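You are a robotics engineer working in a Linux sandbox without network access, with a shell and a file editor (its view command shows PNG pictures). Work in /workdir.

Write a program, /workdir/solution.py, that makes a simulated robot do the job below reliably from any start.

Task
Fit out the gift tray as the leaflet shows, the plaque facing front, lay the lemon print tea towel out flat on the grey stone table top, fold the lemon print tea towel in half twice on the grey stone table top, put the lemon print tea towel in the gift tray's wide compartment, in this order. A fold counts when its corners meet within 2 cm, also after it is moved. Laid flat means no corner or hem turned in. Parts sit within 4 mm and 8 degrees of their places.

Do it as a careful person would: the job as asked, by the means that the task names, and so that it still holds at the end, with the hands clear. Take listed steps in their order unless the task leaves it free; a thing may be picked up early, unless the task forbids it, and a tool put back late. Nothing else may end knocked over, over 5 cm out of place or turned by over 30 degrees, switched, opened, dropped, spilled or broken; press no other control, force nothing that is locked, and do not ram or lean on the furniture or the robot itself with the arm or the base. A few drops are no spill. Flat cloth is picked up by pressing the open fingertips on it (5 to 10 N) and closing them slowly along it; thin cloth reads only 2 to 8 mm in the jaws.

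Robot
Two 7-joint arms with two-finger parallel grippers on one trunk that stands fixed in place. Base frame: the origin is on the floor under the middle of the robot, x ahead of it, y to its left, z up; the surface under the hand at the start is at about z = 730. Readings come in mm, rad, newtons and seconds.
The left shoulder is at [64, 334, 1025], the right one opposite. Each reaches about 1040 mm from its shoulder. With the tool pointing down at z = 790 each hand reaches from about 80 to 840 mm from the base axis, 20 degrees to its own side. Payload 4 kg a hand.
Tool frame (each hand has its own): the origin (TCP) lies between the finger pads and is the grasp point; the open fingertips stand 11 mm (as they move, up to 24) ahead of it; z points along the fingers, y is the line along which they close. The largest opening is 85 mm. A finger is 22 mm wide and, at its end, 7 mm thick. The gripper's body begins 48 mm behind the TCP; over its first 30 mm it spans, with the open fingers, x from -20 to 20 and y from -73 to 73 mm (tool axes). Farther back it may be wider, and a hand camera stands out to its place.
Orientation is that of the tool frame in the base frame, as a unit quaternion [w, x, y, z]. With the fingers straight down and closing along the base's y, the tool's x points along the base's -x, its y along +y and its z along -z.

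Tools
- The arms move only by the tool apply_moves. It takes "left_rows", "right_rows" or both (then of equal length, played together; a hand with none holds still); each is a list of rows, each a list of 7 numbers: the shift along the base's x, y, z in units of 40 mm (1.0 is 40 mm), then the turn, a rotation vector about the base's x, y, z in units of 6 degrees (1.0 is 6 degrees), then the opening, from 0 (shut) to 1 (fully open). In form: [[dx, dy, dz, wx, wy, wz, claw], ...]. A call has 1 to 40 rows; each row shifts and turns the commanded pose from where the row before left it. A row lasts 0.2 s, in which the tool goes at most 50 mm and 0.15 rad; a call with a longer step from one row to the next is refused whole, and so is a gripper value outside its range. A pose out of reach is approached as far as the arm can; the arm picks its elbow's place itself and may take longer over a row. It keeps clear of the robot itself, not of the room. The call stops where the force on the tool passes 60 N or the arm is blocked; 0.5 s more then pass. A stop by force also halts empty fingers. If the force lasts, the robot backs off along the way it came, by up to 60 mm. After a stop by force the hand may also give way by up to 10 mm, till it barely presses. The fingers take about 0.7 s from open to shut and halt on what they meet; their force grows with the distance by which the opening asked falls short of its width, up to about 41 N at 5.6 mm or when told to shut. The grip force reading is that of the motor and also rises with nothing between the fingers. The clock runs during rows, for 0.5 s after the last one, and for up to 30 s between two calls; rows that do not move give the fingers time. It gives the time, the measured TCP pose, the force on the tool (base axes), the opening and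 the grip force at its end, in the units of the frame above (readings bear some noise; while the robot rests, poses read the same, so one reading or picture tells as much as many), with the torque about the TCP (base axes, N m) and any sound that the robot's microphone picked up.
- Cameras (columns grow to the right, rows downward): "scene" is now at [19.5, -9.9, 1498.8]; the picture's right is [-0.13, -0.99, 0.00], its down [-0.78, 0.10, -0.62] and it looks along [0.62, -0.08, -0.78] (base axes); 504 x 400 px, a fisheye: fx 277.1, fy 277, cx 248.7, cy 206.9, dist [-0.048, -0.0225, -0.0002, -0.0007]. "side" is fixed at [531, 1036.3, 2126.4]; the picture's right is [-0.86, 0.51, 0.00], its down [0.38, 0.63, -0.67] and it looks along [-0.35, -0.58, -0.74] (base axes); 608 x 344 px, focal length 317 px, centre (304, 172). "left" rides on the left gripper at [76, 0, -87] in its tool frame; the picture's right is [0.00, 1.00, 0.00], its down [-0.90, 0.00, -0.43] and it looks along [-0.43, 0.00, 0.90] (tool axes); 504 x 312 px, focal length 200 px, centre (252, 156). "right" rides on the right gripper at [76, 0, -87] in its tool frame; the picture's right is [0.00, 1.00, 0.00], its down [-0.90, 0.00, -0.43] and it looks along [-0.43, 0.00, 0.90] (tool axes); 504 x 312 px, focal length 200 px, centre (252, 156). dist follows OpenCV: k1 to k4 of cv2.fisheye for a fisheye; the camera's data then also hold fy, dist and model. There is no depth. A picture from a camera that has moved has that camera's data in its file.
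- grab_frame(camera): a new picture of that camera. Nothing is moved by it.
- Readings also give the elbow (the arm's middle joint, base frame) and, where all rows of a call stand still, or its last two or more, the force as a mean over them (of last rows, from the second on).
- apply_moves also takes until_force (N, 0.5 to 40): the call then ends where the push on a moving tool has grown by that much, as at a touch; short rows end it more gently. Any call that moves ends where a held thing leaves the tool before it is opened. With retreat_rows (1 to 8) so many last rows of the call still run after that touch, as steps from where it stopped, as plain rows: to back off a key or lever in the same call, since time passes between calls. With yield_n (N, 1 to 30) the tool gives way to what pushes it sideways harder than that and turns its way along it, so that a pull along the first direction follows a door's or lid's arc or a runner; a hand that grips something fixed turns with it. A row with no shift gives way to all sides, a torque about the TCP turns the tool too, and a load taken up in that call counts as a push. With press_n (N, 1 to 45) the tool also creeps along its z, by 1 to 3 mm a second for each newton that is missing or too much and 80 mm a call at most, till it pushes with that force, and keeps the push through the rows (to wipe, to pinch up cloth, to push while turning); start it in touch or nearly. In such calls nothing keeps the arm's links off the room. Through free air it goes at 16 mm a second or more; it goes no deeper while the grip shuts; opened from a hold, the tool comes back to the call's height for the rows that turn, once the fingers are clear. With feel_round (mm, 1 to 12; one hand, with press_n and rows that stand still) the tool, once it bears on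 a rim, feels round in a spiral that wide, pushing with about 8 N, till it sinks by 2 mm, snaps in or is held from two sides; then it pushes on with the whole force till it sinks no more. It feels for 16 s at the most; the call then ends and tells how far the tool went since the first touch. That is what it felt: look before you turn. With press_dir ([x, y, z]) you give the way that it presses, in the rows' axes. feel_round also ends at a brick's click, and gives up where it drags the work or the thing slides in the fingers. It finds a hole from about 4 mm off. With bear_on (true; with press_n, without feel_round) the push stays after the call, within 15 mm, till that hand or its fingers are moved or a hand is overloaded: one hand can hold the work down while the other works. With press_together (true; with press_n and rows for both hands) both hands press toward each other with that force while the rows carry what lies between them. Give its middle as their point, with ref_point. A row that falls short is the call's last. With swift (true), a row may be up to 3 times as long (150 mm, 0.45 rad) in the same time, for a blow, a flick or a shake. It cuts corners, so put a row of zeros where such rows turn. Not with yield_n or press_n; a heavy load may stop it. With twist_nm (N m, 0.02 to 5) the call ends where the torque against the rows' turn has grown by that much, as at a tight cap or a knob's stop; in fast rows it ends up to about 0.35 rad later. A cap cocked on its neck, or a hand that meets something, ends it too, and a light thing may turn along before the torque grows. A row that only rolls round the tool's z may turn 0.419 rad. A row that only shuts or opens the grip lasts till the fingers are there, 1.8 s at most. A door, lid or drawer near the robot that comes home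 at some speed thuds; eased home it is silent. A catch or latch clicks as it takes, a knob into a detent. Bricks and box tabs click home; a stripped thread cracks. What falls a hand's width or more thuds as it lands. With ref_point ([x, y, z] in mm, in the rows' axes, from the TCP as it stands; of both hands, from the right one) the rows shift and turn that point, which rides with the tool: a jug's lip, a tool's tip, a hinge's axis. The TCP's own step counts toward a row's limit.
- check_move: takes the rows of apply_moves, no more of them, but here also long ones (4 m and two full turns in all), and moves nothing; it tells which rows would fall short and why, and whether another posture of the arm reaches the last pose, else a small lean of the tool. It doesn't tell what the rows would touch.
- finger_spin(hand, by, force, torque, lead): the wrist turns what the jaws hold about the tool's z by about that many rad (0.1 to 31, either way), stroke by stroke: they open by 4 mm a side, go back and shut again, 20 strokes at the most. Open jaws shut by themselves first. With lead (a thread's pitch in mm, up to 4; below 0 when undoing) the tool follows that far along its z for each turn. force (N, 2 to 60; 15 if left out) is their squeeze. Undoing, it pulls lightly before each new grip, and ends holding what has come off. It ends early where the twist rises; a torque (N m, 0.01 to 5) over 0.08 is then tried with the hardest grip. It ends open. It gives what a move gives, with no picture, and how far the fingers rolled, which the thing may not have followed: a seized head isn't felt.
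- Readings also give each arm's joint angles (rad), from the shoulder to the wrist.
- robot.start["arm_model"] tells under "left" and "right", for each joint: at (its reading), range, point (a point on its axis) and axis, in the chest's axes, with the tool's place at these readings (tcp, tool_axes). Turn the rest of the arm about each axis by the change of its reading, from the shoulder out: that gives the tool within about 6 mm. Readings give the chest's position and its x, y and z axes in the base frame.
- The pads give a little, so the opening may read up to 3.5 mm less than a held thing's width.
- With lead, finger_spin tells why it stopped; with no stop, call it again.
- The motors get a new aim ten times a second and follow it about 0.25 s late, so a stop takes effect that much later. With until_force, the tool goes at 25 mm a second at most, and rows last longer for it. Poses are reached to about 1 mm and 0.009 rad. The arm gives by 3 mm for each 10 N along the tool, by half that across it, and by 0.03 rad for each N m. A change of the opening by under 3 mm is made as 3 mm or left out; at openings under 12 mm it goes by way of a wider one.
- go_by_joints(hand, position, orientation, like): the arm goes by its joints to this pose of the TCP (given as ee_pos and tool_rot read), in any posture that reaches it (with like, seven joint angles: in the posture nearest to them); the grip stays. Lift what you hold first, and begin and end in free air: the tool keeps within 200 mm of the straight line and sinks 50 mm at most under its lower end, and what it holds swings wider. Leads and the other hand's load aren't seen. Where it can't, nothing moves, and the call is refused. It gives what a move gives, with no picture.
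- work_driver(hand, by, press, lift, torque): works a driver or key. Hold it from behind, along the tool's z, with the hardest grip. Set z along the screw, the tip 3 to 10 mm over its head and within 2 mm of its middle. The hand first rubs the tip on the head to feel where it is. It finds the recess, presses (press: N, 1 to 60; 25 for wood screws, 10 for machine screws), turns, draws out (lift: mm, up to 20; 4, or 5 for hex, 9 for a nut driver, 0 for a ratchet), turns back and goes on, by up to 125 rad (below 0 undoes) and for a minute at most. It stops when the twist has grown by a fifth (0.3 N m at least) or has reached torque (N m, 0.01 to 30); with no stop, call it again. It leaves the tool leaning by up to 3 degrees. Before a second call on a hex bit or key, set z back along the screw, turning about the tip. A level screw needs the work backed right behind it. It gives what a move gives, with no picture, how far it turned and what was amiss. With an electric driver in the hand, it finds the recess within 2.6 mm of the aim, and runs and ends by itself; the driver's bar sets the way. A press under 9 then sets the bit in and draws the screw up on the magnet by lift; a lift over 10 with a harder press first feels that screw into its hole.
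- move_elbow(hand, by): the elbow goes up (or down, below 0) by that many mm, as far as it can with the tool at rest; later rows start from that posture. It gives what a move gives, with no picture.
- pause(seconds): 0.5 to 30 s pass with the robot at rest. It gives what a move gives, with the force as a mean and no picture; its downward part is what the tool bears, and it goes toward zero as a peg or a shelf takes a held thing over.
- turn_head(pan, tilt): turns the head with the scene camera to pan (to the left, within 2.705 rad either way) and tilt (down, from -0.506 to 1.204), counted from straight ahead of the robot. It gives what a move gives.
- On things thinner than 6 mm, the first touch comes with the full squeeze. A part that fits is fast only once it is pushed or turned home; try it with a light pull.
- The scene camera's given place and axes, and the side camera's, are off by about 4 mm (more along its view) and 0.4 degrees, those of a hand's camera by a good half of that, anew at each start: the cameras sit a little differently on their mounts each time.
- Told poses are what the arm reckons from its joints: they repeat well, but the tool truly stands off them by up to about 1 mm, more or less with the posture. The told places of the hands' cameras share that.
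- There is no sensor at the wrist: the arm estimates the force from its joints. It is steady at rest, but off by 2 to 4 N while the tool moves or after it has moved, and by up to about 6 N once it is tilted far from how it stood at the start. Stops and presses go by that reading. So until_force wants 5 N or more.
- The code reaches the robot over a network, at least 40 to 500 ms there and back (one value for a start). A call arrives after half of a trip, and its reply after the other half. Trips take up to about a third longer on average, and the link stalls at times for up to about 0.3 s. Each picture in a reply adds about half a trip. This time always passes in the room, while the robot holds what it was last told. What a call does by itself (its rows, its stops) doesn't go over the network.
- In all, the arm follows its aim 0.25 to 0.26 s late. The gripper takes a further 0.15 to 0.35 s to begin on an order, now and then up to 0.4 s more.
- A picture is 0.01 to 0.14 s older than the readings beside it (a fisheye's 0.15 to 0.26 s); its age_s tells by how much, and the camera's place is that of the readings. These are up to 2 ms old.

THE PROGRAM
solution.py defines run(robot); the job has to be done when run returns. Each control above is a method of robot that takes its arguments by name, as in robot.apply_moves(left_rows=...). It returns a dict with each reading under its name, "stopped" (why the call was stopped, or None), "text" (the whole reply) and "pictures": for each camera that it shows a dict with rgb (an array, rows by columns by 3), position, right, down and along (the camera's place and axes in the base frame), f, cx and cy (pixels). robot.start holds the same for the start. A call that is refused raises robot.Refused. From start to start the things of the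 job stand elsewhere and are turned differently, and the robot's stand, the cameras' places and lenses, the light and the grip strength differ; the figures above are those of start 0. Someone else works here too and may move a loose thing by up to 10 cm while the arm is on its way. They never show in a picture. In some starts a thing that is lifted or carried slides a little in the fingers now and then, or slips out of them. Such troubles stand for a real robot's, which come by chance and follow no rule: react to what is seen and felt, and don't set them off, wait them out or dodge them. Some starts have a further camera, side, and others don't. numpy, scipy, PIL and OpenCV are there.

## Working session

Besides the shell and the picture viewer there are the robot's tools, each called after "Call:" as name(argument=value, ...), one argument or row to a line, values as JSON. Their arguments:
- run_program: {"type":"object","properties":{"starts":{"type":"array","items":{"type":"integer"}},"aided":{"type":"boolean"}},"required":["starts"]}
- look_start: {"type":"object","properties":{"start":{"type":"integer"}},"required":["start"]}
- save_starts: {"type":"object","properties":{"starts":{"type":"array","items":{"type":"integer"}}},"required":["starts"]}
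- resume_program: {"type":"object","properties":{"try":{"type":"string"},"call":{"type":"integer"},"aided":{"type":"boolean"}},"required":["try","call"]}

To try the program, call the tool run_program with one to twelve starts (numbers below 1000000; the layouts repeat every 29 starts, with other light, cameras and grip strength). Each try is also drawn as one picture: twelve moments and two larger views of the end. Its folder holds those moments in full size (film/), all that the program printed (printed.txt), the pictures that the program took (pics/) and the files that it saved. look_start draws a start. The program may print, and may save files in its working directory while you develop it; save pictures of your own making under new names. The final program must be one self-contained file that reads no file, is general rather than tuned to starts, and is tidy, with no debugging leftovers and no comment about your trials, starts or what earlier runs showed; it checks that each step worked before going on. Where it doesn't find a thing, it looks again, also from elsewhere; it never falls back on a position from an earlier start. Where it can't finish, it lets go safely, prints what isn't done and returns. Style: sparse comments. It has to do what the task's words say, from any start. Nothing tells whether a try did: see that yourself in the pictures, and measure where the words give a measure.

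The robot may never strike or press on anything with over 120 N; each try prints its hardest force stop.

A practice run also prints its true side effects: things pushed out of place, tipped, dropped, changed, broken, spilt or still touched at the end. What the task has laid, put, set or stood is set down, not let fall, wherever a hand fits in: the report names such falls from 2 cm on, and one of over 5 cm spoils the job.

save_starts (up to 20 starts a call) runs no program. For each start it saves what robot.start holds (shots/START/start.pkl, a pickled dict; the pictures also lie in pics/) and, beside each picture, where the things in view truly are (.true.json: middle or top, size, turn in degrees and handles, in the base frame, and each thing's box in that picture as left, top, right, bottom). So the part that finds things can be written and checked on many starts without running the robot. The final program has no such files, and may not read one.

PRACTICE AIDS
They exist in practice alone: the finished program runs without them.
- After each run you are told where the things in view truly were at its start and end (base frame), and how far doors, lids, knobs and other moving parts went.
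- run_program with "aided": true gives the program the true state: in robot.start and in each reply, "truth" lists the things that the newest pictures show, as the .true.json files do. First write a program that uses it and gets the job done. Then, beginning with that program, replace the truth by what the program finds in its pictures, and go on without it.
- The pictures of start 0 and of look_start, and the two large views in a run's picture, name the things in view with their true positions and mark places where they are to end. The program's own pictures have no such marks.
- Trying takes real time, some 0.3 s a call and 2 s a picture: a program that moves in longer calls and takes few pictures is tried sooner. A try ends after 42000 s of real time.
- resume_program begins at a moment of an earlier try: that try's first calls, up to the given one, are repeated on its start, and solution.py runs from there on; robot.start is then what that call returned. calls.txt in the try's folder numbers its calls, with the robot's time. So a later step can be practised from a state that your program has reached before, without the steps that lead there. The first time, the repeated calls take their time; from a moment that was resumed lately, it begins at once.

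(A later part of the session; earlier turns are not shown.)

Call:
run_program(
  starts=[157,158,159,160,161,162,163,164,165,166,167,168],
  aided=true,
)

```text
start 157: the program ran to its end; ended at 436 s after 193 calls; force stops 0; side effects: none; picture: runs/072_start157/film.png
truly, at the start (base frame, mm): wooden gift tray middle [480.0, -715.0, 748.0], turned -71.0 degrees; tray divider middle [403.0, -36.0, 761.0], turned -86.0 degrees; blue gift cup middle [467.0, 12.0, 764.0], turned -24.0 degrees; yellow gift cup middle [367.0, 83.0, 764.0], turned 32.0 degrees; green gift cup middle [270.0, 28.0, 764.0], turned 43.0 degrees; citrus candle middle [470.0, 145.0, 748.0], turned 177.0 degrees; gift plaque middle [519.0, 60.0, 768.0], turned -86.0 degrees; lemon print tea towel middle [375.0, -316.0, 749.0], its own corners [[458.0, -292.0, 731.0], [322.0, -218.0, 731.0], [337.0, -456.0, 731.0], [495.0, -354.0, 731.0]], 30% lying open; grey stone table top top [632.0, -306.0, 730.0], turned 94.0 degrees; gift tray's wide compartment top [465.0, -672.0, 736.0], turned -71.0 degrees; cup board middle [399.0, 24.0, 740.0], turned -86.0 degrees; gift tray leaflet middle [815.0, -566.0, 863.0], turned -85.0 degrees
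truly, at the end (base frame, mm): wooden gift tray middle [480.0, -715.0, 748.0], turned -71.0 degrees; tray divider middle [498.0, -767.0, 759.0], turned -71.0 degrees; blue gift cup middle [420.0, -843.0, 764.0], turned 25.0 degrees; yellow gift cup middle [475.0, -824.0, 764.0], turned 5.0 degrees; green gift cup middle [530.0, -805.0, 764.0], turned 2.0 degrees; citrus candle middle [585.0, -786.0, 765.0], turned -141.0 degrees; gift plaque middle [623.0, -772.0, 768.0], turned -71.0 degrees; lemon print tea towel middle [375.0, -316.0, 749.0], its own corners [[458.0, -292.0, 731.0], [322.0, -218.0, 731.0], [337.0, -456.0, 731.0], [495.0, -354.0, 731.0]], 30% lying open; grey stone table top top [632.0, -306.0, 730.0], turned 94.0 degrees; gift tray's wide compartment top [465.0, -672.0, 736.0], turned -71.0 degrees; folded blue t-shirt middle [563.0, 515.0, 781.0], turned -86.0 degrees; folded blue t-shirt middle [564.0, 510.0, 761.0], turned -85.0 degrees; terracotta tile middle [368.0, 512.0, 734.0], turned -86.0 degrees; folded blue t-shirt middle [562.0, 516.0, 740.0], turned -87.0 degrees

start 158: the program ran to its end; ended at 381 s after 213 calls; force stops 0; side effects: none; picture: runs/072_start158/film.png
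truly, at the start (base frame, mm): wooden gift tray middle [502.0, -428.0, 748.0], turned -92.0 degrees; tray divider middle [396.0, 250.0, 761.0], turned -75.0 degrees; blue gift cup middle [295.0, 284.0, 764.0], turned 10.0 degrees; yellow gift cup middle [371.0, 389.0, 764.0], turned -102.0 degrees; green gift cup middle [297.0, 357.0, 764.0], turned -63.0 degrees; citrus candle middle [424.0, 314.0, 764.0], turned -107.0 degrees; gift plaque middle [491.0, 366.0, 768.0], turned -75.0 degrees; lemon print tea towel middle [461.0, -45.0, 749.0], its own corners [[548.0, -1.0, 731.0], [401.0, 63.0, 731.0], [432.0, -179.0, 731.0], [614.0, -73.0, 731.0]], 32% lying open; grey stone table top top [632.0, -22.0, 730.0], turned 95.0 degrees; gift tray's wide compartment top [504.0, -382.0, 736.0], turned -92.0 degrees; cup board middle [380.0, 308.0, 740.0], turned -75.0 degrees
truly, at the end (base frame, mm): wooden gift tray middle [502.0, -428.0, 748.0], turned -93.0 degrees; tray divider middle [500.0, -484.0, 759.0], turned -93.0 degrees; blue gift cup middle [400.0, -525.0, 764.0], turned -22.0 degrees; yellow gift cup middle [458.0, -527.0, 764.0], turned 150.0 degrees; green gift cup middle [516.0, -530.0, 764.0], turned 143.0 degrees; citrus candle middle [574.0, -532.0, 765.0], turned 52.0 degrees; gift plaque middle [614.0, -534.0, 768.0], turned -93.0 degrees; lemon print tea towel middle [461.0, -45.0, 749.0], its own corners [[548.0, -1.0, 731.0], [401.0, 63.0, 731.0], [432.0, -179.0, 731.0], [614.0, -73.0, 731.0]], 32% lying open; grey stone table top top [632.0, -22.0, 730.0], turned 95.0 degrees; gift tray's wide compartment top [504.0, -382.0, 736.0], turned -93.0 degrees; folded blue t-shirt middle [553.0, 799.0, 781.0], turned -85.0 degrees; folded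 blue t-shirt middle [554.0, 794.0, 761.0], turned -84.0 degrees; terracotta tile middle [358.0, 793.0, 734.0], turned -85.0 degrees; folded blue t-shirt middle [552.0, 800.0, 740.0], turned -87.0 degrees

start 159: the program ran to its end; ended at 384 s after 189 calls; force stops 0; side effects: none; picture: runs/072_start159/film.png
truly, at the start (base frame, mm): wooden gift tray middle [392.0, -631.0, 748.0], turned -84.0 degrees; tray divider middle [407.0, 76.0, 761.0], turned -90.0 degrees; blue gift cup middle [317.0, 131.0, 764.0], turned 87.0 degrees; yellow gift cup middle [409.0, 191.0, 764.0], turned -90.0 degrees; green gift cup middle [321.0, 202.0, 764.0], turned -133.0 degrees; citrus candle middle [491.0, 168.0, 764.0], turned -178.0 degrees; gift plaque middle [528.0, 164.0, 768.0], turned -90.0 degrees; lemon print tea towel middle [369.0, -204.0, 746.0], its own corners [[459.0, -195.0, 731.0], [339.0, -86.0, 731.0], [324.0, -335.0, 731.0], [481.0, -212.0, 741.0]], 30% lying open; grey stone table top top [603.0, -227.0, 730.0], turned 90.0 degrees; gift tray's wide compartment top [387.0, -585.0, 736.0], turned -84.0 degrees; cup board middle [406.0, 136.0, 740.0], turned -90.0 degrees
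truly, at the end (base frame, mm): wooden gift tray middle [392.0, -631.0, 748.0], turned -84.0 degrees; tray divider middle [398.0, -686.0, 759.0], turned -84.0 degrees; blue gift cup middle [305.0, -742.0, 764.0], turned 64.0 degrees; yellow gift cup middle [363.0, -736.0, 764.0], turned -128.0 degrees; green gift cup middle [420.0, -730.0, 764.0], turned 176.0 degrees; citrus candle middle [479.0, -724.0, 765.0], turned 172.0 degrees; gift plaque middle [519.0, -720.0, 768.0], turned -84.0 degrees; lemon print tea towel middle [369.0, -204.0, 746.0], its own corners [[459.0, -195.0, 731.0], [339.0, -86.0, 731.0], [324.0, -335.0, 731.0], [481.0, -212.0, 741.0]], 30% lying open; grey stone table top top [603.0, -227.0, 730.0], turned 90.0 degrees; gift tray's wide compartment top [387.0, -585.0, 736.0], turned -84.0 degrees; folded blue t-shirt middle [593.0, 597.0, 781.0], turned -90.0 degrees; terracotta tile middle [399.0, 608.0, 734.0], turned -90.0 degrees; folded blue t-shirt middle [594.0, 592.0, 761.0], turned -89.0 degrees; folded blue t-shirt middle [592.0, 599.0, 740.0], turned -92.0 degrees

start 160: the program ran to its end; ended at 427 s after 194 calls; force stops 0; side effects: none; picture: runs/072_start160/film.png
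truly, at the start (base frame, mm): wooden gift tray middle [382.0, -733.0, 748.0], turned -105.0 degrees; tray divider middle [414.0, -79.0, 761.0], turned -111.0 degrees; blue gift cup middle [430.0, -28.0, 764.0], turned 26.0 degrees; yellow gift cup middle [345.0, 147.0, 749.0], turned 163.0 degrees; green gift cup middle [454.0, 111.0, 749.0], turned -25.0 degrees; citrus candle middle [366.0, 4.0, 764.0], turned 101.0 degrees; gift plaque middle [560.0, -40.0, 768.0], turned -111.0 degrees; lemon print tea towel middle [326.0, -336.0, 747.0], its own corners [[409.0, -349.0, 731.0], [319.0, -222.0, 731.0], [219.0, -442.0, 731.0], [429.0, -414.0, 732.0]], 31% lying open; grey stone table top top [605.0, -354.0, 730.0], turned 85.0 degrees; gift tray's wide compartment top [394.0, -689.0, 736.0], turned -105.0 degrees; cup board middle [436.0, -22.0, 740.0], turned -111.0 degrees; gift tray leaflet middle [760.0, -667.0, 863.0], turned -92.0 degrees
truly, at the end (base frame, mm): wooden gift tray middle [383.0, -733.0, 748.0], turned -105.0 degrees; tray divider middle [369.0, -786.0, 759.0], turned -105.0 degrees; blue gift cup middle [262.0, -805.0, 764.0], turned -19.0 degrees; yellow gift cup middle [318.0, -820.0, 764.0], turned 45.0 degrees; green gift cup middle [374.0, -835.0, 764.0], turned -96.0 degrees; citrus candle middle [430.0, -850.0, 765.0], turned 71.0 degrees; gift plaque middle [470.0, -860.0, 768.0], turned -105.0 degrees; lemon print tea towel middle [326.0, -336.0, 747.0], its own corners [[409.0, -349.0, 731.0], [319.0, -222.0, 731.0], [219.0, -442.0, 731.0], [429.0, -414.0, 732.0]], 31% lying open; grey stone table top top [605.0, -354.0, 730.0], turned 85.0 degrees; gift tray's wide compartment top [394.0, -688.0, 736.0], turned -105.0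 degrees; terracotta tile middle [470.0, 495.0, 734.0], turned -95.0 degrees; folded blue t-shirt middle [663.0, 468.0, 781.0], turned -95.0 degrees; folded blue t-shirt middle [663.0, 463.0, 761.0], turned -94.0 degrees; folded blue t-shirt middle [662.0, 470.0, 740.0], turned -96.0 degrees; gift tray leaflet middle [760.0, -667.0, 863.0], turned -92.0 degrees

start 161: the program ran to its end; ended at 370 s after 188 calls; force stops 0; side effects: none; picture: runs/072_start161/film.png
truly, at the start (base frame, mm): wooden gift tray middle [490.0, -655.0, 748.0], turned 171.0 degrees; tray divider middle [445.0, 59.0, 761.0], turned -68.0 degrees; blue gift cup middle [357.0, 106.0, 764.0], turned -150.0 degrees; yellow gift cup middle [405.0, 167.0, 764.0], turned -68.0 degrees; green gift cup middle [283.0, 98.0, 764.0], turned 67.0 degrees; citrus candle middle [457.0, 124.0, 764.0], turned 81.0 degrees; gift plaque middle [525.0, 186.0, 768.0], turned -68.0 degrees; lemon print tea towel middle [367.0, -204.0, 749.0], its own corners [[450.0, -182.0, 731.0], [314.0, -101.0, 731.0], [336.0, -347.0, 731.0], [504.0, -203.0, 731.0]], 29% lying open; grey stone table top top [608.0, -237.0, 730.0], turned 90.0 degrees; gift tray's wide compartment top [536.0, -663.0, 736.0], turned 171.0 degrees; gift tray leaflet middle [834.0, -484.0, 863.0], turned -83.0 degrees; cup board middle [423.0, 115.0, 740.0], turned -68.0 degrees
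truly, at the end (base frame, mm): wooden gift tray middle [491.0, -655.0, 748.0], turned 171.0 degrees; tray divider middle [436.0, -645.0, 759.0], turned 171.0 degrees; blue gift cup middle [407.0, -542.0, 764.0], turned 81.0 degrees; yellow gift cup middle [397.0, -600.0, 764.0], turned 148.0 degrees; green gift cup middle [388.0, -657.0, 764.0], turned -92.0 degrees; citrus candle middle [379.0, -715.0, 765.0], turned -19.0 degrees; gift plaque middle [373.0, -753.0, 768.0], turned 171.0 degrees; lemon print tea towel middle [367.0, -204.0, 749.0], its own corners [[450.0, -182.0, 731.0], [314.0, -101.0, 731.0], [336.0, -347.0, 731.0], [504.0, -203.0, 731.0]], 29% lying open; grey stone table top top [608.0, -237.0, 730.0], turned 90.0 degrees; gift tray's wide compartment top [536.0, -662.0, 736.0], turned 171.0 degrees; folded blue t-shirt middle [590.0, 587.0, 781.0], turned -90.0 degrees; terracotta tile middle [396.0, 596.0, 734.0], turned -90.0 degrees; folded blue t-shirt middle [591.0, 582.0, 761.0], turned -89.0 degrees; folded blue t-shirt middle [589.0, 589.0, 740.0], turned -91.0 degrees

start 162: the program ran to its end; ended at 513 s after 215 calls; force stops 0; side effects: none; picture: runs/072_start162/film.png
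truly, at the start (base frame, mm): wooden gift tray middle [403.0, -695.0, 748.0], turned -88.0 degrees; tray divider middle [386.0, 2.0, 761.0], turned -93.0 degrees; blue gift cup middle [359.0, 66.0, 764.0], turned 114.0 degrees; yellow gift cup middle [334.0, 200.0, 749.0], turned -18.0 degrees; green gift cup middle [258.0, 79.0, 764.0], turned 76.0 degrees; citrus candle middle [448.0, 63.0, 764.0], turned -93.0 degrees; gift plaque middle [513.0, 82.0, 768.0], turned -93.0 degrees; lemon print tea towel middle [352.0, -285.0, 748.0], its own corners [[444.0, -286.0, 731.0], [328.0, -178.0, 731.0], [285.0, -407.0, 731.0], [468.0, -342.0, 732.0]], 30% lying open; grey stone table top top [588.0, -281.0, 730.0], turned 88.0 degrees; gift tray's wide compartment top [401.0, -649.0, 736.0], turned -88.0 degrees; gift tray leaflet middle [739.0, -540.0, 863.0], turned -98.0 degrees; cup board middle [390.0, 62.0, 740.0], turned -93.0 degrees
truly, at the end (base frame, mm): wooden gift tray middle [403.0, -695.0, 748.0], turned -87.0 degrees; tray divider middle [405.0, -750.0, 759.0], turned -87.0 degrees; blue gift cup middle [309.0, -800.0, 764.0], turned 72.0 degrees; yellow gift cup middle [368.0, -798.0, 764.0], turned -79.0 degrees; green gift cup middle [426.0, -796.0, 764.0], turned 124.0 degrees; citrus candle middle [484.0, -793.0, 765.0], turned -47.0 degrees; gift plaque middle [524.0, -791.0, 768.0], turned -87.0 degrees; lemon print tea towel middle [352.0, -285.0, 748.0], its own corners [[444.0, -286.0, 731.0], [328.0, -178.0, 731.0], [285.0, -407.0, 731.0], [468.0, -342.0, 732.0]], 30% lying open; grey stone table top top [588.0, -281.0, 730.0], turned 88.0 degrees; gift tray's wide compartment top [401.0, -649.0, 736.0], turned -87.0 degrees; terracotta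 tile middle [415.0, 561.0, 734.0], turned -92.0 degrees; folded blue t-shirt middle [609.0, 543.0, 781.0], turned -92.0 degrees; folded blue t-shirt middle [610.0, 538.0, 761.0], turned -91.0 degrees; folded blue t-shirt middle [608.0, 545.0, 740.0], turned -94.0 degrees; gift tray leaflet middle [739.0, -540.0, 863.0], turned -98.0 degrees

start 163: the program ran to its end; ended at 661 s after 304 calls; force stops 0; side effects: none; picture: runs/072_start163/film.png
truly, at the start (base frame, mm): wooden gift tray middle [535.0, -527.0, 748.0], turned -82.0 degrees; tray divider middle [396.0, 158.0, 761.0], turned -86.0 degrees; blue gift cup middle [256.0, 333.0, 749.0], turned 1.0 degrees; yellow gift cup middle [417.0, 300.0, 764.0], turned -97.0 degrees; green gift cup middle [444.0, 220.0, 764.0], turned 2.0 degrees; citrus candle middle [503.0, 349.0, 749.0], turned -158.0 degrees; gift plaque middle [512.0, 254.0, 768.0], turned -86.0 degrees; lemon print tea towel middle [386.0, -83.0, 747.0], its own corners [[467.0, -66.0, 731.0], [354.0, 28.0, 731.0], [348.0, -219.0, 731.0], [483.0, -92.0, 734.0]], 30% lying open; grey stone table top top [624.0, -113.0, 730.0], turned 94.0 degrees; gift tray's wide compartment top [529.0, -481.0, 736.0], turned -82.0 degrees; cup board middle [392.0, 218.0, 740.0], turned -86.0 degrees; gift tray leaflet middle [832.0, -382.0, 863.0], turned -95.0 degrees
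truly, at the end (base frame, mm): wooden gift tray middle [537.0, -527.0, 748.0], turned -84.0 degrees; tray divider middle [544.0, -581.0, 759.0], turned -84.0 degrees; blue gift cup middle [451.0, -638.0, 764.0], turned -149.0 degrees; yellow gift cup middle [508.0, -632.0, 764.0], turned 173.0 degrees; green gift cup middle [566.0, -626.0, 764.0], turned -23.0 degrees; citrus candle middle [623.0, -619.0, 765.0], turned -75.0 degrees; gift plaque middle [660.0, -616.0, 768.0], turned -84.0 degrees; lemon print tea towel middle [386.0, -83.0, 747.0], its own corners [[467.0, -66.0, 731.0], [354.0, 28.0, 731.0], [348.0, -219.0, 731.0], [483.0, -92.0, 734.0]], 30% lying open; grey stone table top top [624.0, -113.0, 730.0], turned 94.0 degrees; gift tray's wide compartment top [533.0, -481.0, 736.0], turned -84.0 degrees; folded blue t-shirt middle [557.0, 709.0, 781.0], turned -86.0 degrees; folded blue t-shirt middle [558.0, 704.0, 761.0], turned -85.0 degrees; terracotta tile middle [362.0, 706.0, 734.0], turned -86.0 degrees; folded blue t-shirt middle [556.0, 710.0, 740.0], turned -88.0 degrees

start 164: the program ran to its end; ended at 456 s after 189 calls; force stops 0; side effects: none; picture: runs/072_start164/film.png
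truly, at the start (base frame, mm): wooden gift tray middle [503.0, -769.0, 748.0], turned -95.0 degrees; tray divider middle [405.0, -76.0, 761.0], turned -74.0 degrees; blue gift cup middle [370.0, -41.0, 764.0], turned 3.0 degrees; yellow gift cup middle [462.0, 2.0, 764.0], turned 25.0 degrees; green gift cup middle [306.0, 82.0, 749.0], turned -153.0 degrees; citrus candle middle [432.0, 54.0, 764.0], turned 99.0 degrees; gift plaque middle [497.0, 42.0, 768.0], turned -74.0 degrees; lemon print tea towel middle [387.0, -381.0, 753.0], its own corners [[470.0, -363.0, 731.0], [350.0, -267.0, 731.0], [325.0, -510.0, 731.0], [491.0, -410.0, 731.0]], 26% lying open; grey stone table top top [641.0, -360.0, 730.0], turned 96.0 degrees; gift tray's wide compartment top [507.0, -723.0, 736.0], turned -95.0 degrees; cup board middle [388.0, -19.0, 740.0], turned -74.0 degrees
truly, at the end (base frame, mm): wooden gift tray middle [502.0, -769.0, 748.0], turned -95.0 degrees; tray divider middle [497.0, -823.0, 759.0], turned 85.0 degrees; blue gift cup middle [396.0, -860.0, 764.0], turned -32.0 degrees; yellow gift cup middle [454.0, -866.0, 764.0], turned -25.0 degrees; green gift cup middle [511.0, -871.0, 764.0], turned 12.0 degrees; citrus candle middle [569.0, -877.0, 765.0], turned -146.0 degrees; gift plaque middle [609.0, -879.0, 768.0], turned -95.0 degrees; lemon print tea towel middle [387.0, -381.0, 753.0], its own corners [[470.0, -363.0, 731.0], [350.0, -267.0, 731.0], [325.0, -510.0, 731.0], [491.0, -410.0, 731.0]], 26% lying open; grey stone table top top [641.0, -360.0, 730.0], turned 96.0 degrees; gift tray's wide compartment top [506.0, -723.0, 736.0], turned -95.0 degrees; folded blue t-shirt middle [537.0, 458.0, 781.0], turned -84.0 degrees; folded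 blue t-shirt middle [538.0, 453.0, 761.0], turned -82.0 degrees; terracotta tile middle [343.0, 447.0, 734.0], turned -84.0 degrees; folded blue t-shirt middle [536.0, 459.0, 740.0], turned -85.0 degrees

start 165: the program ran to its end; ended at 566 s after 279 calls; force stops 0; side effects: none; picture: runs/072_start165/film.png
truly, at the start (base frame, mm): wooden gift tray middle [377.0, -712.0, 748.0], turned -88.0 degrees; tray divider middle [456.0, -33.0, 761.0], turned -74.0 degrees; blue gift cup middle [388.0, 15.0, 764.0], turned -74.0 degrees; yellow gift cup middle [383.0, 84.0, 764.0], turned 66.0 degrees; green gift cup middle [317.0, -9.0, 764.0], turned 95.0 degrees; citrus candle middle [499.0, 118.0, 764.0], turned -174.0 degrees; gift plaque middle [548.0, 86.0, 768.0], turned -74.0 degrees; lemon print tea towel middle [346.0, -298.0, 746.0], its own corners [[427.0, -288.0, 731.0], [316.0, -179.0, 731.0], [286.0, -429.0, 731.0], [463.0, -319.0, 735.0]], 32% lying open; grey stone table top top [596.0, -313.0, 730.0], turned 88.0 degrees; gift tray's wide compartment top [375.0, -666.0, 736.0], turned -88.0 degrees; cup board middle [439.0, 25.0, 740.0], turned -74.0 degrees; gift tray leaflet middle [846.0, -582.0, 863.0], turned -84.0 degrees
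truly, at the end (base frame, mm): wooden gift tray middle [377.0, -712.0, 748.0], turned -87.0 degrees; tray divider middle [380.0, -768.0, 759.0], turned -88.0 degrees; blue gift cup middle [284.0, -818.0, 764.0], turned -43.0 degrees; yellow gift cup middle [342.0, -815.0, 764.0], turned 100.0 degrees; green gift cup middle [400.0, -812.0, 764.0], turned 68.0 degrees; citrus candle middle [459.0, -810.0, 765.0], turned 176.0 degrees; gift plaque middle [498.0, -808.0, 768.0], turned -87.0 degrees; lemon print tea towel middle [409.0, -391.0, 744.0], its own corners [[465.0, -433.0, 731.0], [417.0, -194.0, 732.0], [274.0, -445.0, 731.0], [486.0, -467.0, 735.0]], 41% lying open; grey stone table top top [596.0, -313.0, 730.0], turned 88.0 degrees; gift tray's wide compartment top [375.0, -666.0, 736.0], turned -87.0 degrees; terracotta tile middle [414.0, 528.0, 734.0], turned -92.0 degrees; folded blue t-shirt middle [608.0, 512.0, 781.0], turned -92.0 degrees; folded blue t-shirt middle [609.0, 507.0, 761.0], turned -91.0 degrees; folded blue t-shirt middle [607.0, 513.0, 740.0], turned -93.0 degrees

start 166: the program ran to its end; ended at 371 s after 198 calls; force stops 0; side effects: none; picture: runs/072_start166/film.png
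truly, at the start (base frame, mm): wooden gift tray middle [433.0, -463.0, 748.0], turned -12.0 degrees; tray divider middle [408.0, 219.0, 761.0], turned -95.0 degrees; blue gift cup middle [331.0, 294.0, 764.0], turned -149.0 degrees; yellow gift cup middle [421.0, 333.0, 764.0], turned -95.0 degrees; green gift cup middle [292.0, 420.0, 749.0], turned -179.0 degrees; citrus candle middle [457.0, 272.0, 764.0], turned -174.0 degrees; gift plaque middle [537.0, 297.0, 768.0], turned -95.0 degrees; lemon print tea towel middle [382.0, -77.0, 746.0], its own corners [[462.0, -62.0, 731.0], [337.0, 30.0, 731.0], [333.0, -209.0, 731.0], [502.0, -123.0, 731.0]], 32% lying open; grey stone table top top [610.0, -60.0, 730.0], turned 88.0 degrees; gift tray's wide compartment top [388.0, -454.0, 736.0], turned -12.0 degrees; cup board middle [413.0, 279.0, 740.0], turned -95.0 degrees; gift tray leaflet middle [811.0, -354.0, 863.0], turned -90.0 degrees
truly, at the end (base frame, mm): wooden gift tray middle [434.0, -462.0, 748.0], turned -12.0 degrees; tray divider middle [488.0, -473.0, 759.0], turned -12.0 degrees; blue gift cup middle [512.0, -579.0, 764.0], turned -40.0 degrees; yellow gift cup middle [524.0, -522.0, 764.0], turned -107.0 degrees; green gift cup middle [536.0, -465.0, 764.0], turned -165.0 degrees; citrus candle middle [548.0, -408.0, 765.0], turned -171.0 degrees; gift plaque middle [556.0, -369.0, 768.0], turned -11.0 degrees; lemon print tea towel middle [382.0, -77.0, 746.0], its own corners [[462.0, -62.0, 731.0], [337.0, 30.0, 731.0], [333.0, -209.0, 731.0], [502.0, -123.0, 731.0]], 32% lying open; grey stone table top top [610.0, -60.0, 730.0], turned 88.0 degrees; gift tray's wide compartment top [388.0, -453.0, 736.0], turned -12.0 degrees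; folded blue t-shirt middle [622.0, 764.0, 781.0], turned -92.0 degrees; terracotta tile middle [428.0, 780.0, 734.0], turned -92.0 degrees; folded blue t-shirt middle [622.0, 759.0, 761.0], turned -91.0 degrees

start 167: the program ran to its end; ended at 343 s after 177 calls; force stops 0; side effects: none; picture: runs/072_start167/film.png
truly, at the start (base frame, mm): wooden gift tray middle [379.0, -824.0, 748.0], turned -98.0 degrees; tray divider middle [404.0, -121.0, 761.0], turned -94.0 degrees; blue gift cup middle [356.0, -53.0, 764.0], turned -94.0 degrees; yellow gift cup middle [295.0, -66.0, 764.0], turned 179.0 degrees; green gift cup middle [375.0, 18.0, 764.0], turned 149.0 degrees; citrus candle middle [478.0, -40.0, 764.0], turned 104.0 degrees; gift plaque middle [531.0, -41.0, 768.0], turned -94.0 degrees; lemon print tea towel middle [369.0, -438.0, 748.0], its own corners [[456.0, -414.0, 731.0], [336.0, -317.0, 731.0], [320.0, -567.0, 731.0], [479.0, -455.0, 731.0]], 30% lying open; grey stone table top top [593.0, -425.0, 730.0], turned 85.0 degrees; gift tray's wide compartment top [385.0, -778.0, 736.0], turned -98.0 degrees; cup board middle [408.0, -61.0, 740.0], turned -94.0 degrees
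truly, at the end (base frame, mm): wooden gift tray middle [379.0, -824.0, 748.0], turned -98.0 degrees; tray divider middle [371.0, -878.0, 759.0], turned -98.0 degrees; blue gift cup middle [267.0, -910.0, 764.0], turned -117.0 degrees; yellow gift cup middle [325.0, -918.0, 764.0], turned 157.0 degrees; green gift cup middle [383.0, -926.0, 764.0], turned 97.0 degrees; citrus candle middle [441.0, -934.0, 765.0], turned 66.0 degrees; gift plaque middle [480.0, -939.0, 768.0], turned -98.0 degrees; lemon print tea towel middle [369.0, -438.0, 748.0], its own corners [[456.0, -414.0, 731.0], [336.0, -317.0, 731.0], [320.0, -567.0, 731.0], [479.0, -455.0, 731.0]], 30% lying open; grey stone table top top [593.0, -425.0, 730.0], turned 85.0 degrees; gift tray's wide compartment top [385.0, -778.0, 736.0], turned -98.0 degrees; terracotta tile middle [458.0, 423.0, 734.0], turned -95.0 degrees; folded blue t-shirt middle [651.0, 397.0, 781.0], turned -95.0 degrees; folded blue t-shirt middle [651.0, 392.0, 761.0], turned -94.0 degrees; folded blue t-shirt middle [650.0, 398.0, 740.0], turned -96.0 degrees

start 168: the program ran to its end; ended at 432 s after 213 calls; force stops 0; side effects: none; picture: runs/072_start168/film.png
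truly, at the start (base frame, mm): wooden gift tray middle [583.0, -475.0, 748.0], turned -81.0 degrees; tray divider middle [402.0, 209.0, 761.0], turned -90.0 degrees; blue gift cup middle [350.0, 274.0, 764.0], turned -90.0 degrees; yellow gift cup middle [434.0, 337.0, 764.0], turned 115.0 degrees; green gift cup middle [273.0, 337.0, 764.0], turned -67.0 degrees; citrus candle middle [290.0, 257.0, 764.0], turned 101.0 degrees; gift plaque middle [524.0, 297.0, 768.0], turned -90.0 degrees; lemon print tea towel middle [499.0, -72.0, 747.0], its own corners [[572.0, -42.0, 731.0], [434.0, 22.0, 731.0], [466.0, -215.0, 731.0], [638.0, -32.0, 731.0]], 34% lying open; grey stone table top top [640.0, -45.0, 730.0], turned 95.0 degrees; gift tray's wide compartment top [576.0, -429.0, 736.0], turned -81.0 degrees; cup board middle [402.0, 269.0, 740.0], turned -90.0 degrees
truly, at the end (base frame, mm): wooden gift tray middle [582.0, -473.0, 748.0], turned -81.0 degrees; tray divider middle [591.0, -528.0, 759.0], turned -81.0 degrees; blue gift cup middle [501.0, -589.0, 764.0], turned 24.0 degrees; yellow gift cup middle [559.0, -579.0, 764.0], turned 22.0 degrees; green gift cup middle [615.0, -570.0, 764.0], turned 33.0 degrees; citrus candle middle [673.0, -560.0, 765.0], turned 5.0 degrees; gift plaque middle [713.0, -555.0, 768.0], turned -81.0 degrees; lemon print tea towel middle [499.0, -72.0, 747.0], its own corners [[572.0, -42.0, 731.0], [434.0, 22.0, 731.0], [466.0, -215.0, 731.0], [638.0, -32.0, 731.0]], 34% lying open; grey stone table top top [640.0, -45.0, 730.0], turned 95.0 degrees; gift tray's wide compartment top [575.0, -428.0, 736.0], turned -81.0 degrees; folded blue t-shirt middle [549.0, 774.0, 781.0], turned -84.0 degrees; folded blue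 t-shirt middle [550.0, 769.0, 761.0], turned -83.0 degrees; terracotta tile middle [355.0, 765.0, 734.0], turned -85.0 degrees; folded blue t-shirt middle [548.0, 775.0, 740.0], turned -86.0 degrees
```

```bash
cd /workdir; for s in 157 158 159 160 161 162 163 164 165 166 167 168; do echo "== $s: $(grep -E 'TROUBLE|FAILED|DONE|Trace|Error|MISS|unconfirmed|stock|  !' runs/072_start$s/out.txt | cut -c1-150 | tr '\n' '|')"; done; echo; cat runs/072_start163/out.txt | cut -c1-140
```

```text
== 157: DONE c=193 r=508|
== 158: stock ['yellow cup']|stock ['blue cup']|DONE c=213 r=485|
== 159: DONE c=189 r=444|
== 160: DONE c=194 r=511|
== 161: DONE c=188 r=451|
== 162:     unconfirmed 0.00 [-3.5, -6.0, 0.0] true [-24.2, -56.2, 1.0]|    TROUBLE candle is not where it was c81 [235.0, 331.0, 87.0] 60.9|DONE c=215 r=615|
== 163:   ! 50 ['stopped in row 5 (right hand): it sank and bears again, or is held from two sides; the commanded pose is now the measured one']|  ! 76 ['stopped in row 5 (right hand): it sank and bears again, or is held from two sides; the commanded pose is now the measured one']|  ! 122 ['stopped in row 5 (right hand): it sank and bears again, or is held from two sides; the commanded pose is now the measured one']|    unconfirmed 0.99 [-15.3, -0.7, 0.0] true [-14.1, 0.3, 1.0]|    TROUBLE candle is not where it was c160 [143.0, 286.0, 89.0] 61.1|DONE c=304 r=868|
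== 164: DONE c=189 r=562|
== 165:   ! 70 ['stopped in row 19 (right hand): the held thing left the tool; the commanded pose is now the measured one']|    TROUBLE ing slips out of the fingers c70 [322.0, -270.0, 151.0] 0.0|  ! 130 ['stopped in row 2 (right hand): the arm was blocked; the commanded pose is now the measured one']|  ! 131 ['stopped in row 1 (right hand): the arm was blocked; the commanded pose is now the measured one']|DONE c=279 r=657|
== 166:   ! 142 ['stopped in row 25 (right hand): the arm was blocked (upper arm on something outside); the commanded pose is now the measured one']|DONE c=198 r=447|
== 167: DONE c=177 r=405|
== 168: DONE c=213 r=532|

divider r cost 0.0 0 w6 seat c34
    see [-1.2, 0.6, 0.0]
  ! 50 ['stopped in row 5 (right hand): it sank and bears again, or is held from two sides; the commanded pose is now the measured one']
    down False 20.2 ['press_n', 'feel_round']
    down False 19.2 ['press_n', 'feel_round']
divider r cost 0.0 0 w6 seat c61
    see [0.0, -0.4, 0.0]
  ! 76 ['stopped in row 5 (right hand): it sank and bears again, or is held from two sides; the commanded pose is now the measured one']
    down True -0.7 ['press_n', 'feel_round']
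    seated True [1.6, 0.3, 0.0] 0
plaque r cost 2.2 -20 w4 bench0 c84
    see [-0.1, -1.7, 0.0]
plaque r cost 0.0 0 w4 seat c103
    see [0.2, 0.6, 0.0]
  ! 122 ['stopped in row 5 (right hand): it sank and bears again, or is held from two sides; the commanded pose is now the measured one']
    down False 6.6 ['press_n', 'feel_round']
    down False 6.4 ['press_n']
    seated True [-0.0, 0.7, 0.0] 1
candle l cost 5.3 -50 w39 bench0 c141
    see [0.6, -1.0, -0.3] tilt84/90
candle r cost 0.0 0 w39 seat c158
    unconfirmed 0.99 [-15.3, -0.7, 0.0] true [-14.1, 0.3, 1.0]
    TROUBLE candle is not where it was c160 [143.0, 286.0, 89.0] 61.1
    peer 0.96 [0.2, 1.0, 1.0]
candle r cost 0.0 0 w39 seat c172
    see [0.6, 0.4, 1.0]
    down True 0.4 []
    seated True [0.1, 0.4, 2.0] 0
green cup r cost 0.0 0 w41 seat c194
    see [0.1, 0.8, 0.0]
    down False 8.4 ['press_n', 'feel_round']
    down False 8.4 ['press_n', 'feel_round']
    seated True [1.5, 0.5, 0.0] 0
yellow cup r cost 0.0 10 w41 seat c233
    see [-0.5, 0.5, 0.0]
    down True -0.5 []
    seated True [1.4, 0.2, 0.0] 0
blue cup l cost 4.4 30 w41 bench0 c256
    see [0.4, 0.2, -0.3] tilt79/79
blue cup r cost 0.0 0 w41 seat c273
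    see [-0.5, 0.6, 0.0]
    down True -0.0 []
    seated True [1.4, 0.9, 0.0] 0
FITTED c=291 r=833
   slid board seen [-4.4, -0.4, 0.2] 438 -1 F 4 
DONE c=304 r=868
```

```bash
cd /workdir && sed -n 1,22p runs/072_start165/out.txt | cut -c1-140; echo; grep -B4 -A4 'upper arm' runs/072_start166/out.txt | cut -c1-140; python3 - <<'EOF'
import pickle,numpy as np
for run,rng in (('072_start166',range(138,146)),('072_start165',range(126,134))):
    L=pickle.load(open(f'runs/{run}/log.pkl','rb'))
    for i in rng:
        n,a,r,_=L[i-1]
        print(i,n,{k:(len(v) if 'rows' in k else v) for k,v in a.items()},r.get('right_ee_pos'),r.get('right_elbow'),r.get('right_contact_force'),r.get('right_joint angles'),r.get('stopped'))
EOF
```

```text
divider r cost 0.0 0 w6 seat c26
    see [0.4, 0.4, 0.0]
    down True 4.9 ['press_n']
    seated True [2.0, 0.0, 0.0] 0
plaque r cost 0.0 0 w4 seat c56
    see [-0.3, 0.5, 0.0]
  ! 70 ['stopped in row 19 (right hand): the held thing left the tool; the commanded pose is now the measured one']
    TROUBLE ing slips out of the fingers c70 [322.0, -270.0, 151.0] 0.0
    peer 0.27 [209.3, 496.2, -208.7] tilt0/32
    peer 0.41 [28.0, -189.1, 134.7] tilt0/90
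    peer 0.38 [205.6, 94.5, -232.7] tilt0/55
    peer 0.41 [28.0, 52.7, 240.6] tilt0/90
  ! 130 ['stopped in row 2 (right hand): the arm was blocked; the commanded pose is now the measured one']
  ! 131 ['stopped in row 1 (right hand): the arm was blocked; the commanded pose is now the measured one']
UNWIND right 1.2 132 [-1.7, 1.3, -1.6, 2.1, -2.1, -1.5, 3.1] [-0.0, 0.2, -0.0, 1.5, 0.0, 1.4, -0.0]
    peer 0.82 [-0.3, 0.8, 0.0]
plaque r cost 0.0 0 w4 seat c149
    see [-0.5, 0.2, 0.0]
    down True 0.3 []
    seated True [2.2, -0.2, -0.0] 0
candle r cost 0.0 0 w39 seat c173
    see [0.6, 0.7, 1.0]

    down True -0.2 []
    seated True [0.4, 0.3, -0.0] 0
yellow cup r cost 0.2 20 w41 seat c133
    see [-0.1, -0.6, 0.0]
  ! 142 ['stopped in row 25 (right hand): the arm was blocked (upper arm on something outside); the commanded pose is now the measured one']
    down True -0.1 []
    seated True [0.5, 0.0, -0.0] 0
blue cup r cost 0.0 -10 w41 seat c155
    see [-0.4, -0.3, 0.0]
138 apply_moves {'right_rows': 1} [407.7, 325.6, 818.7] [230.9, -5.9, 1231.2] [1.1, -1.6, -0.9] [1.101, 1.059, -0.171, 0.923, 0.449, 0.92, -0.869] None
139 apply_moves {'right_rows': 1, 'until_force': 12} [418.0, 331.7, 786.9] [237.9, 5.1, 1207.0] [0.5, -1.1, 0.0] [1.096, 1.126, -0.162, 0.883, 0.45, 0.89, -0.862] None
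140 apply_moves {'right_rows': 1} [417.8, 331.7, 786.9] [237.9, 6.1, 1204.9] [1.6, -1.0, -0.8] [1.096, 1.131, -0.166, 0.867, 0.447, 0.909, -0.855] None
141 apply_moves {'right_rows': 2} [417.4, 331.2, 810.8] [235.9, 1.1, 1216.0] [2.6, -1.5, -2.1] [1.096, 1.101, -0.171, 0.853, 0.438, 0.951, -0.84] None
142 apply_moves {'right_rows': 25} [518.5, -506.8, 882.3] [186.9, -513.1, 1381.9] [2.2, -2.3, -2.8] [-0.935, 0.565, -0.593, 1.859, 0.14, 0.557, 0.677] stopped in row 25 (right hand): the arm was blocked (upper arm on something outside); the commanded pose is now the measured one
143 apply_moves {'right_rows': 1} [512.3, -482.7, 901.6] [176.1, -491.2, 1396.0] [1.9, -0.7, -1.4] [-0.915, 0.501, -0.611, 1.887, 0.115, 0.579, 0.642] None
144 move_elbow {'hand': 'right', 'by': 23.295840856355426} [513.1, -481.4, 902.1] [188.9, -459.0, 1403.8] [1.3, -2.7, -2.2] [-0.754, 0.454, -0.379, 1.892, -0.115, 0.579, 0.85] None
145 apply_moves {'right_rows': 4} [521.9, -523.3, 841.7] [220.0, -511.1, 1369.0] [2.6, -2.3, -2.3] [-0.822, 0.618, -0.377, 1.871, -0.105, 0.461, 0.953] None
126 move_elbow {'hand': 'right', 'by': 178.75562378825543} [437.4, -384.5, 775.5] [325.2, -41.0, 1177.0] [2.8, -2.3, 0.2] [0.843, 1.199, 0.18, 2.407, -1.367, -1.026, -0.524] None
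127 grab_frame {'camera': 'right'} None None None None None
128 apply_moves {'right_rows': 22} [228.1, -535.9, 806.5] [4.0, -690.9, 1234.0] [-0.2, 0.1, 0.5] [-1.696, 1.065, -1.356, 2.157, -2.159, -1.227, 3.04] None
129 move_elbow {'hand': 'right', 'by': 166.77923437003778} [228.2, -536.1, 806.5] [8.0, -686.0, 1243.9] [-0.2, -0.2, 0.3] [-1.686, 1.038, -1.328, 2.157, -2.175, -1.201, 3.056] None
130 apply_moves {'right_rows': 11} [229.7, -555.7, 808.1] [-16.9, -726.9, 1143.0] [-1.1, -0.2, 0.8] [-1.733, 1.302, -1.567, 2.089, -2.058, -1.513, 3.067] stopped in row 2 (right hand): the arm was blocked; the commanded pose is now the measured one
131 apply_moves {'right_rows': 1} [232.6, -552.5, 811.7] [-11.9, -726.0, 1148.1] [-1.6, -1.4, 2.3] [-1.721, 1.288, -1.567, 2.086, -2.075, -1.511, 3.053] stopped in row 1 (right hand): the arm was blocked; the commanded pose is now the measured one
132 move_elbow {'hand': 'right', 'by': 248.83069847207162} [232.6, -552.6, 811.6] [-11.9, -726.0, 1148.1] [-1.8, -1.2, 2.3] [-1.721, 1.29, -1.567, 2.084, -2.073, -1.511, 3.053] None
133 apply_moves {'right_rows': 4} [232.5, -552.5, 930.0] [-18.9, -708.0, 1193.0] [-0.8, -0.1, -0.1] [-1.742, 1.175, -1.848, 1.943, -2.299, -1.752, 3.056] None
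```

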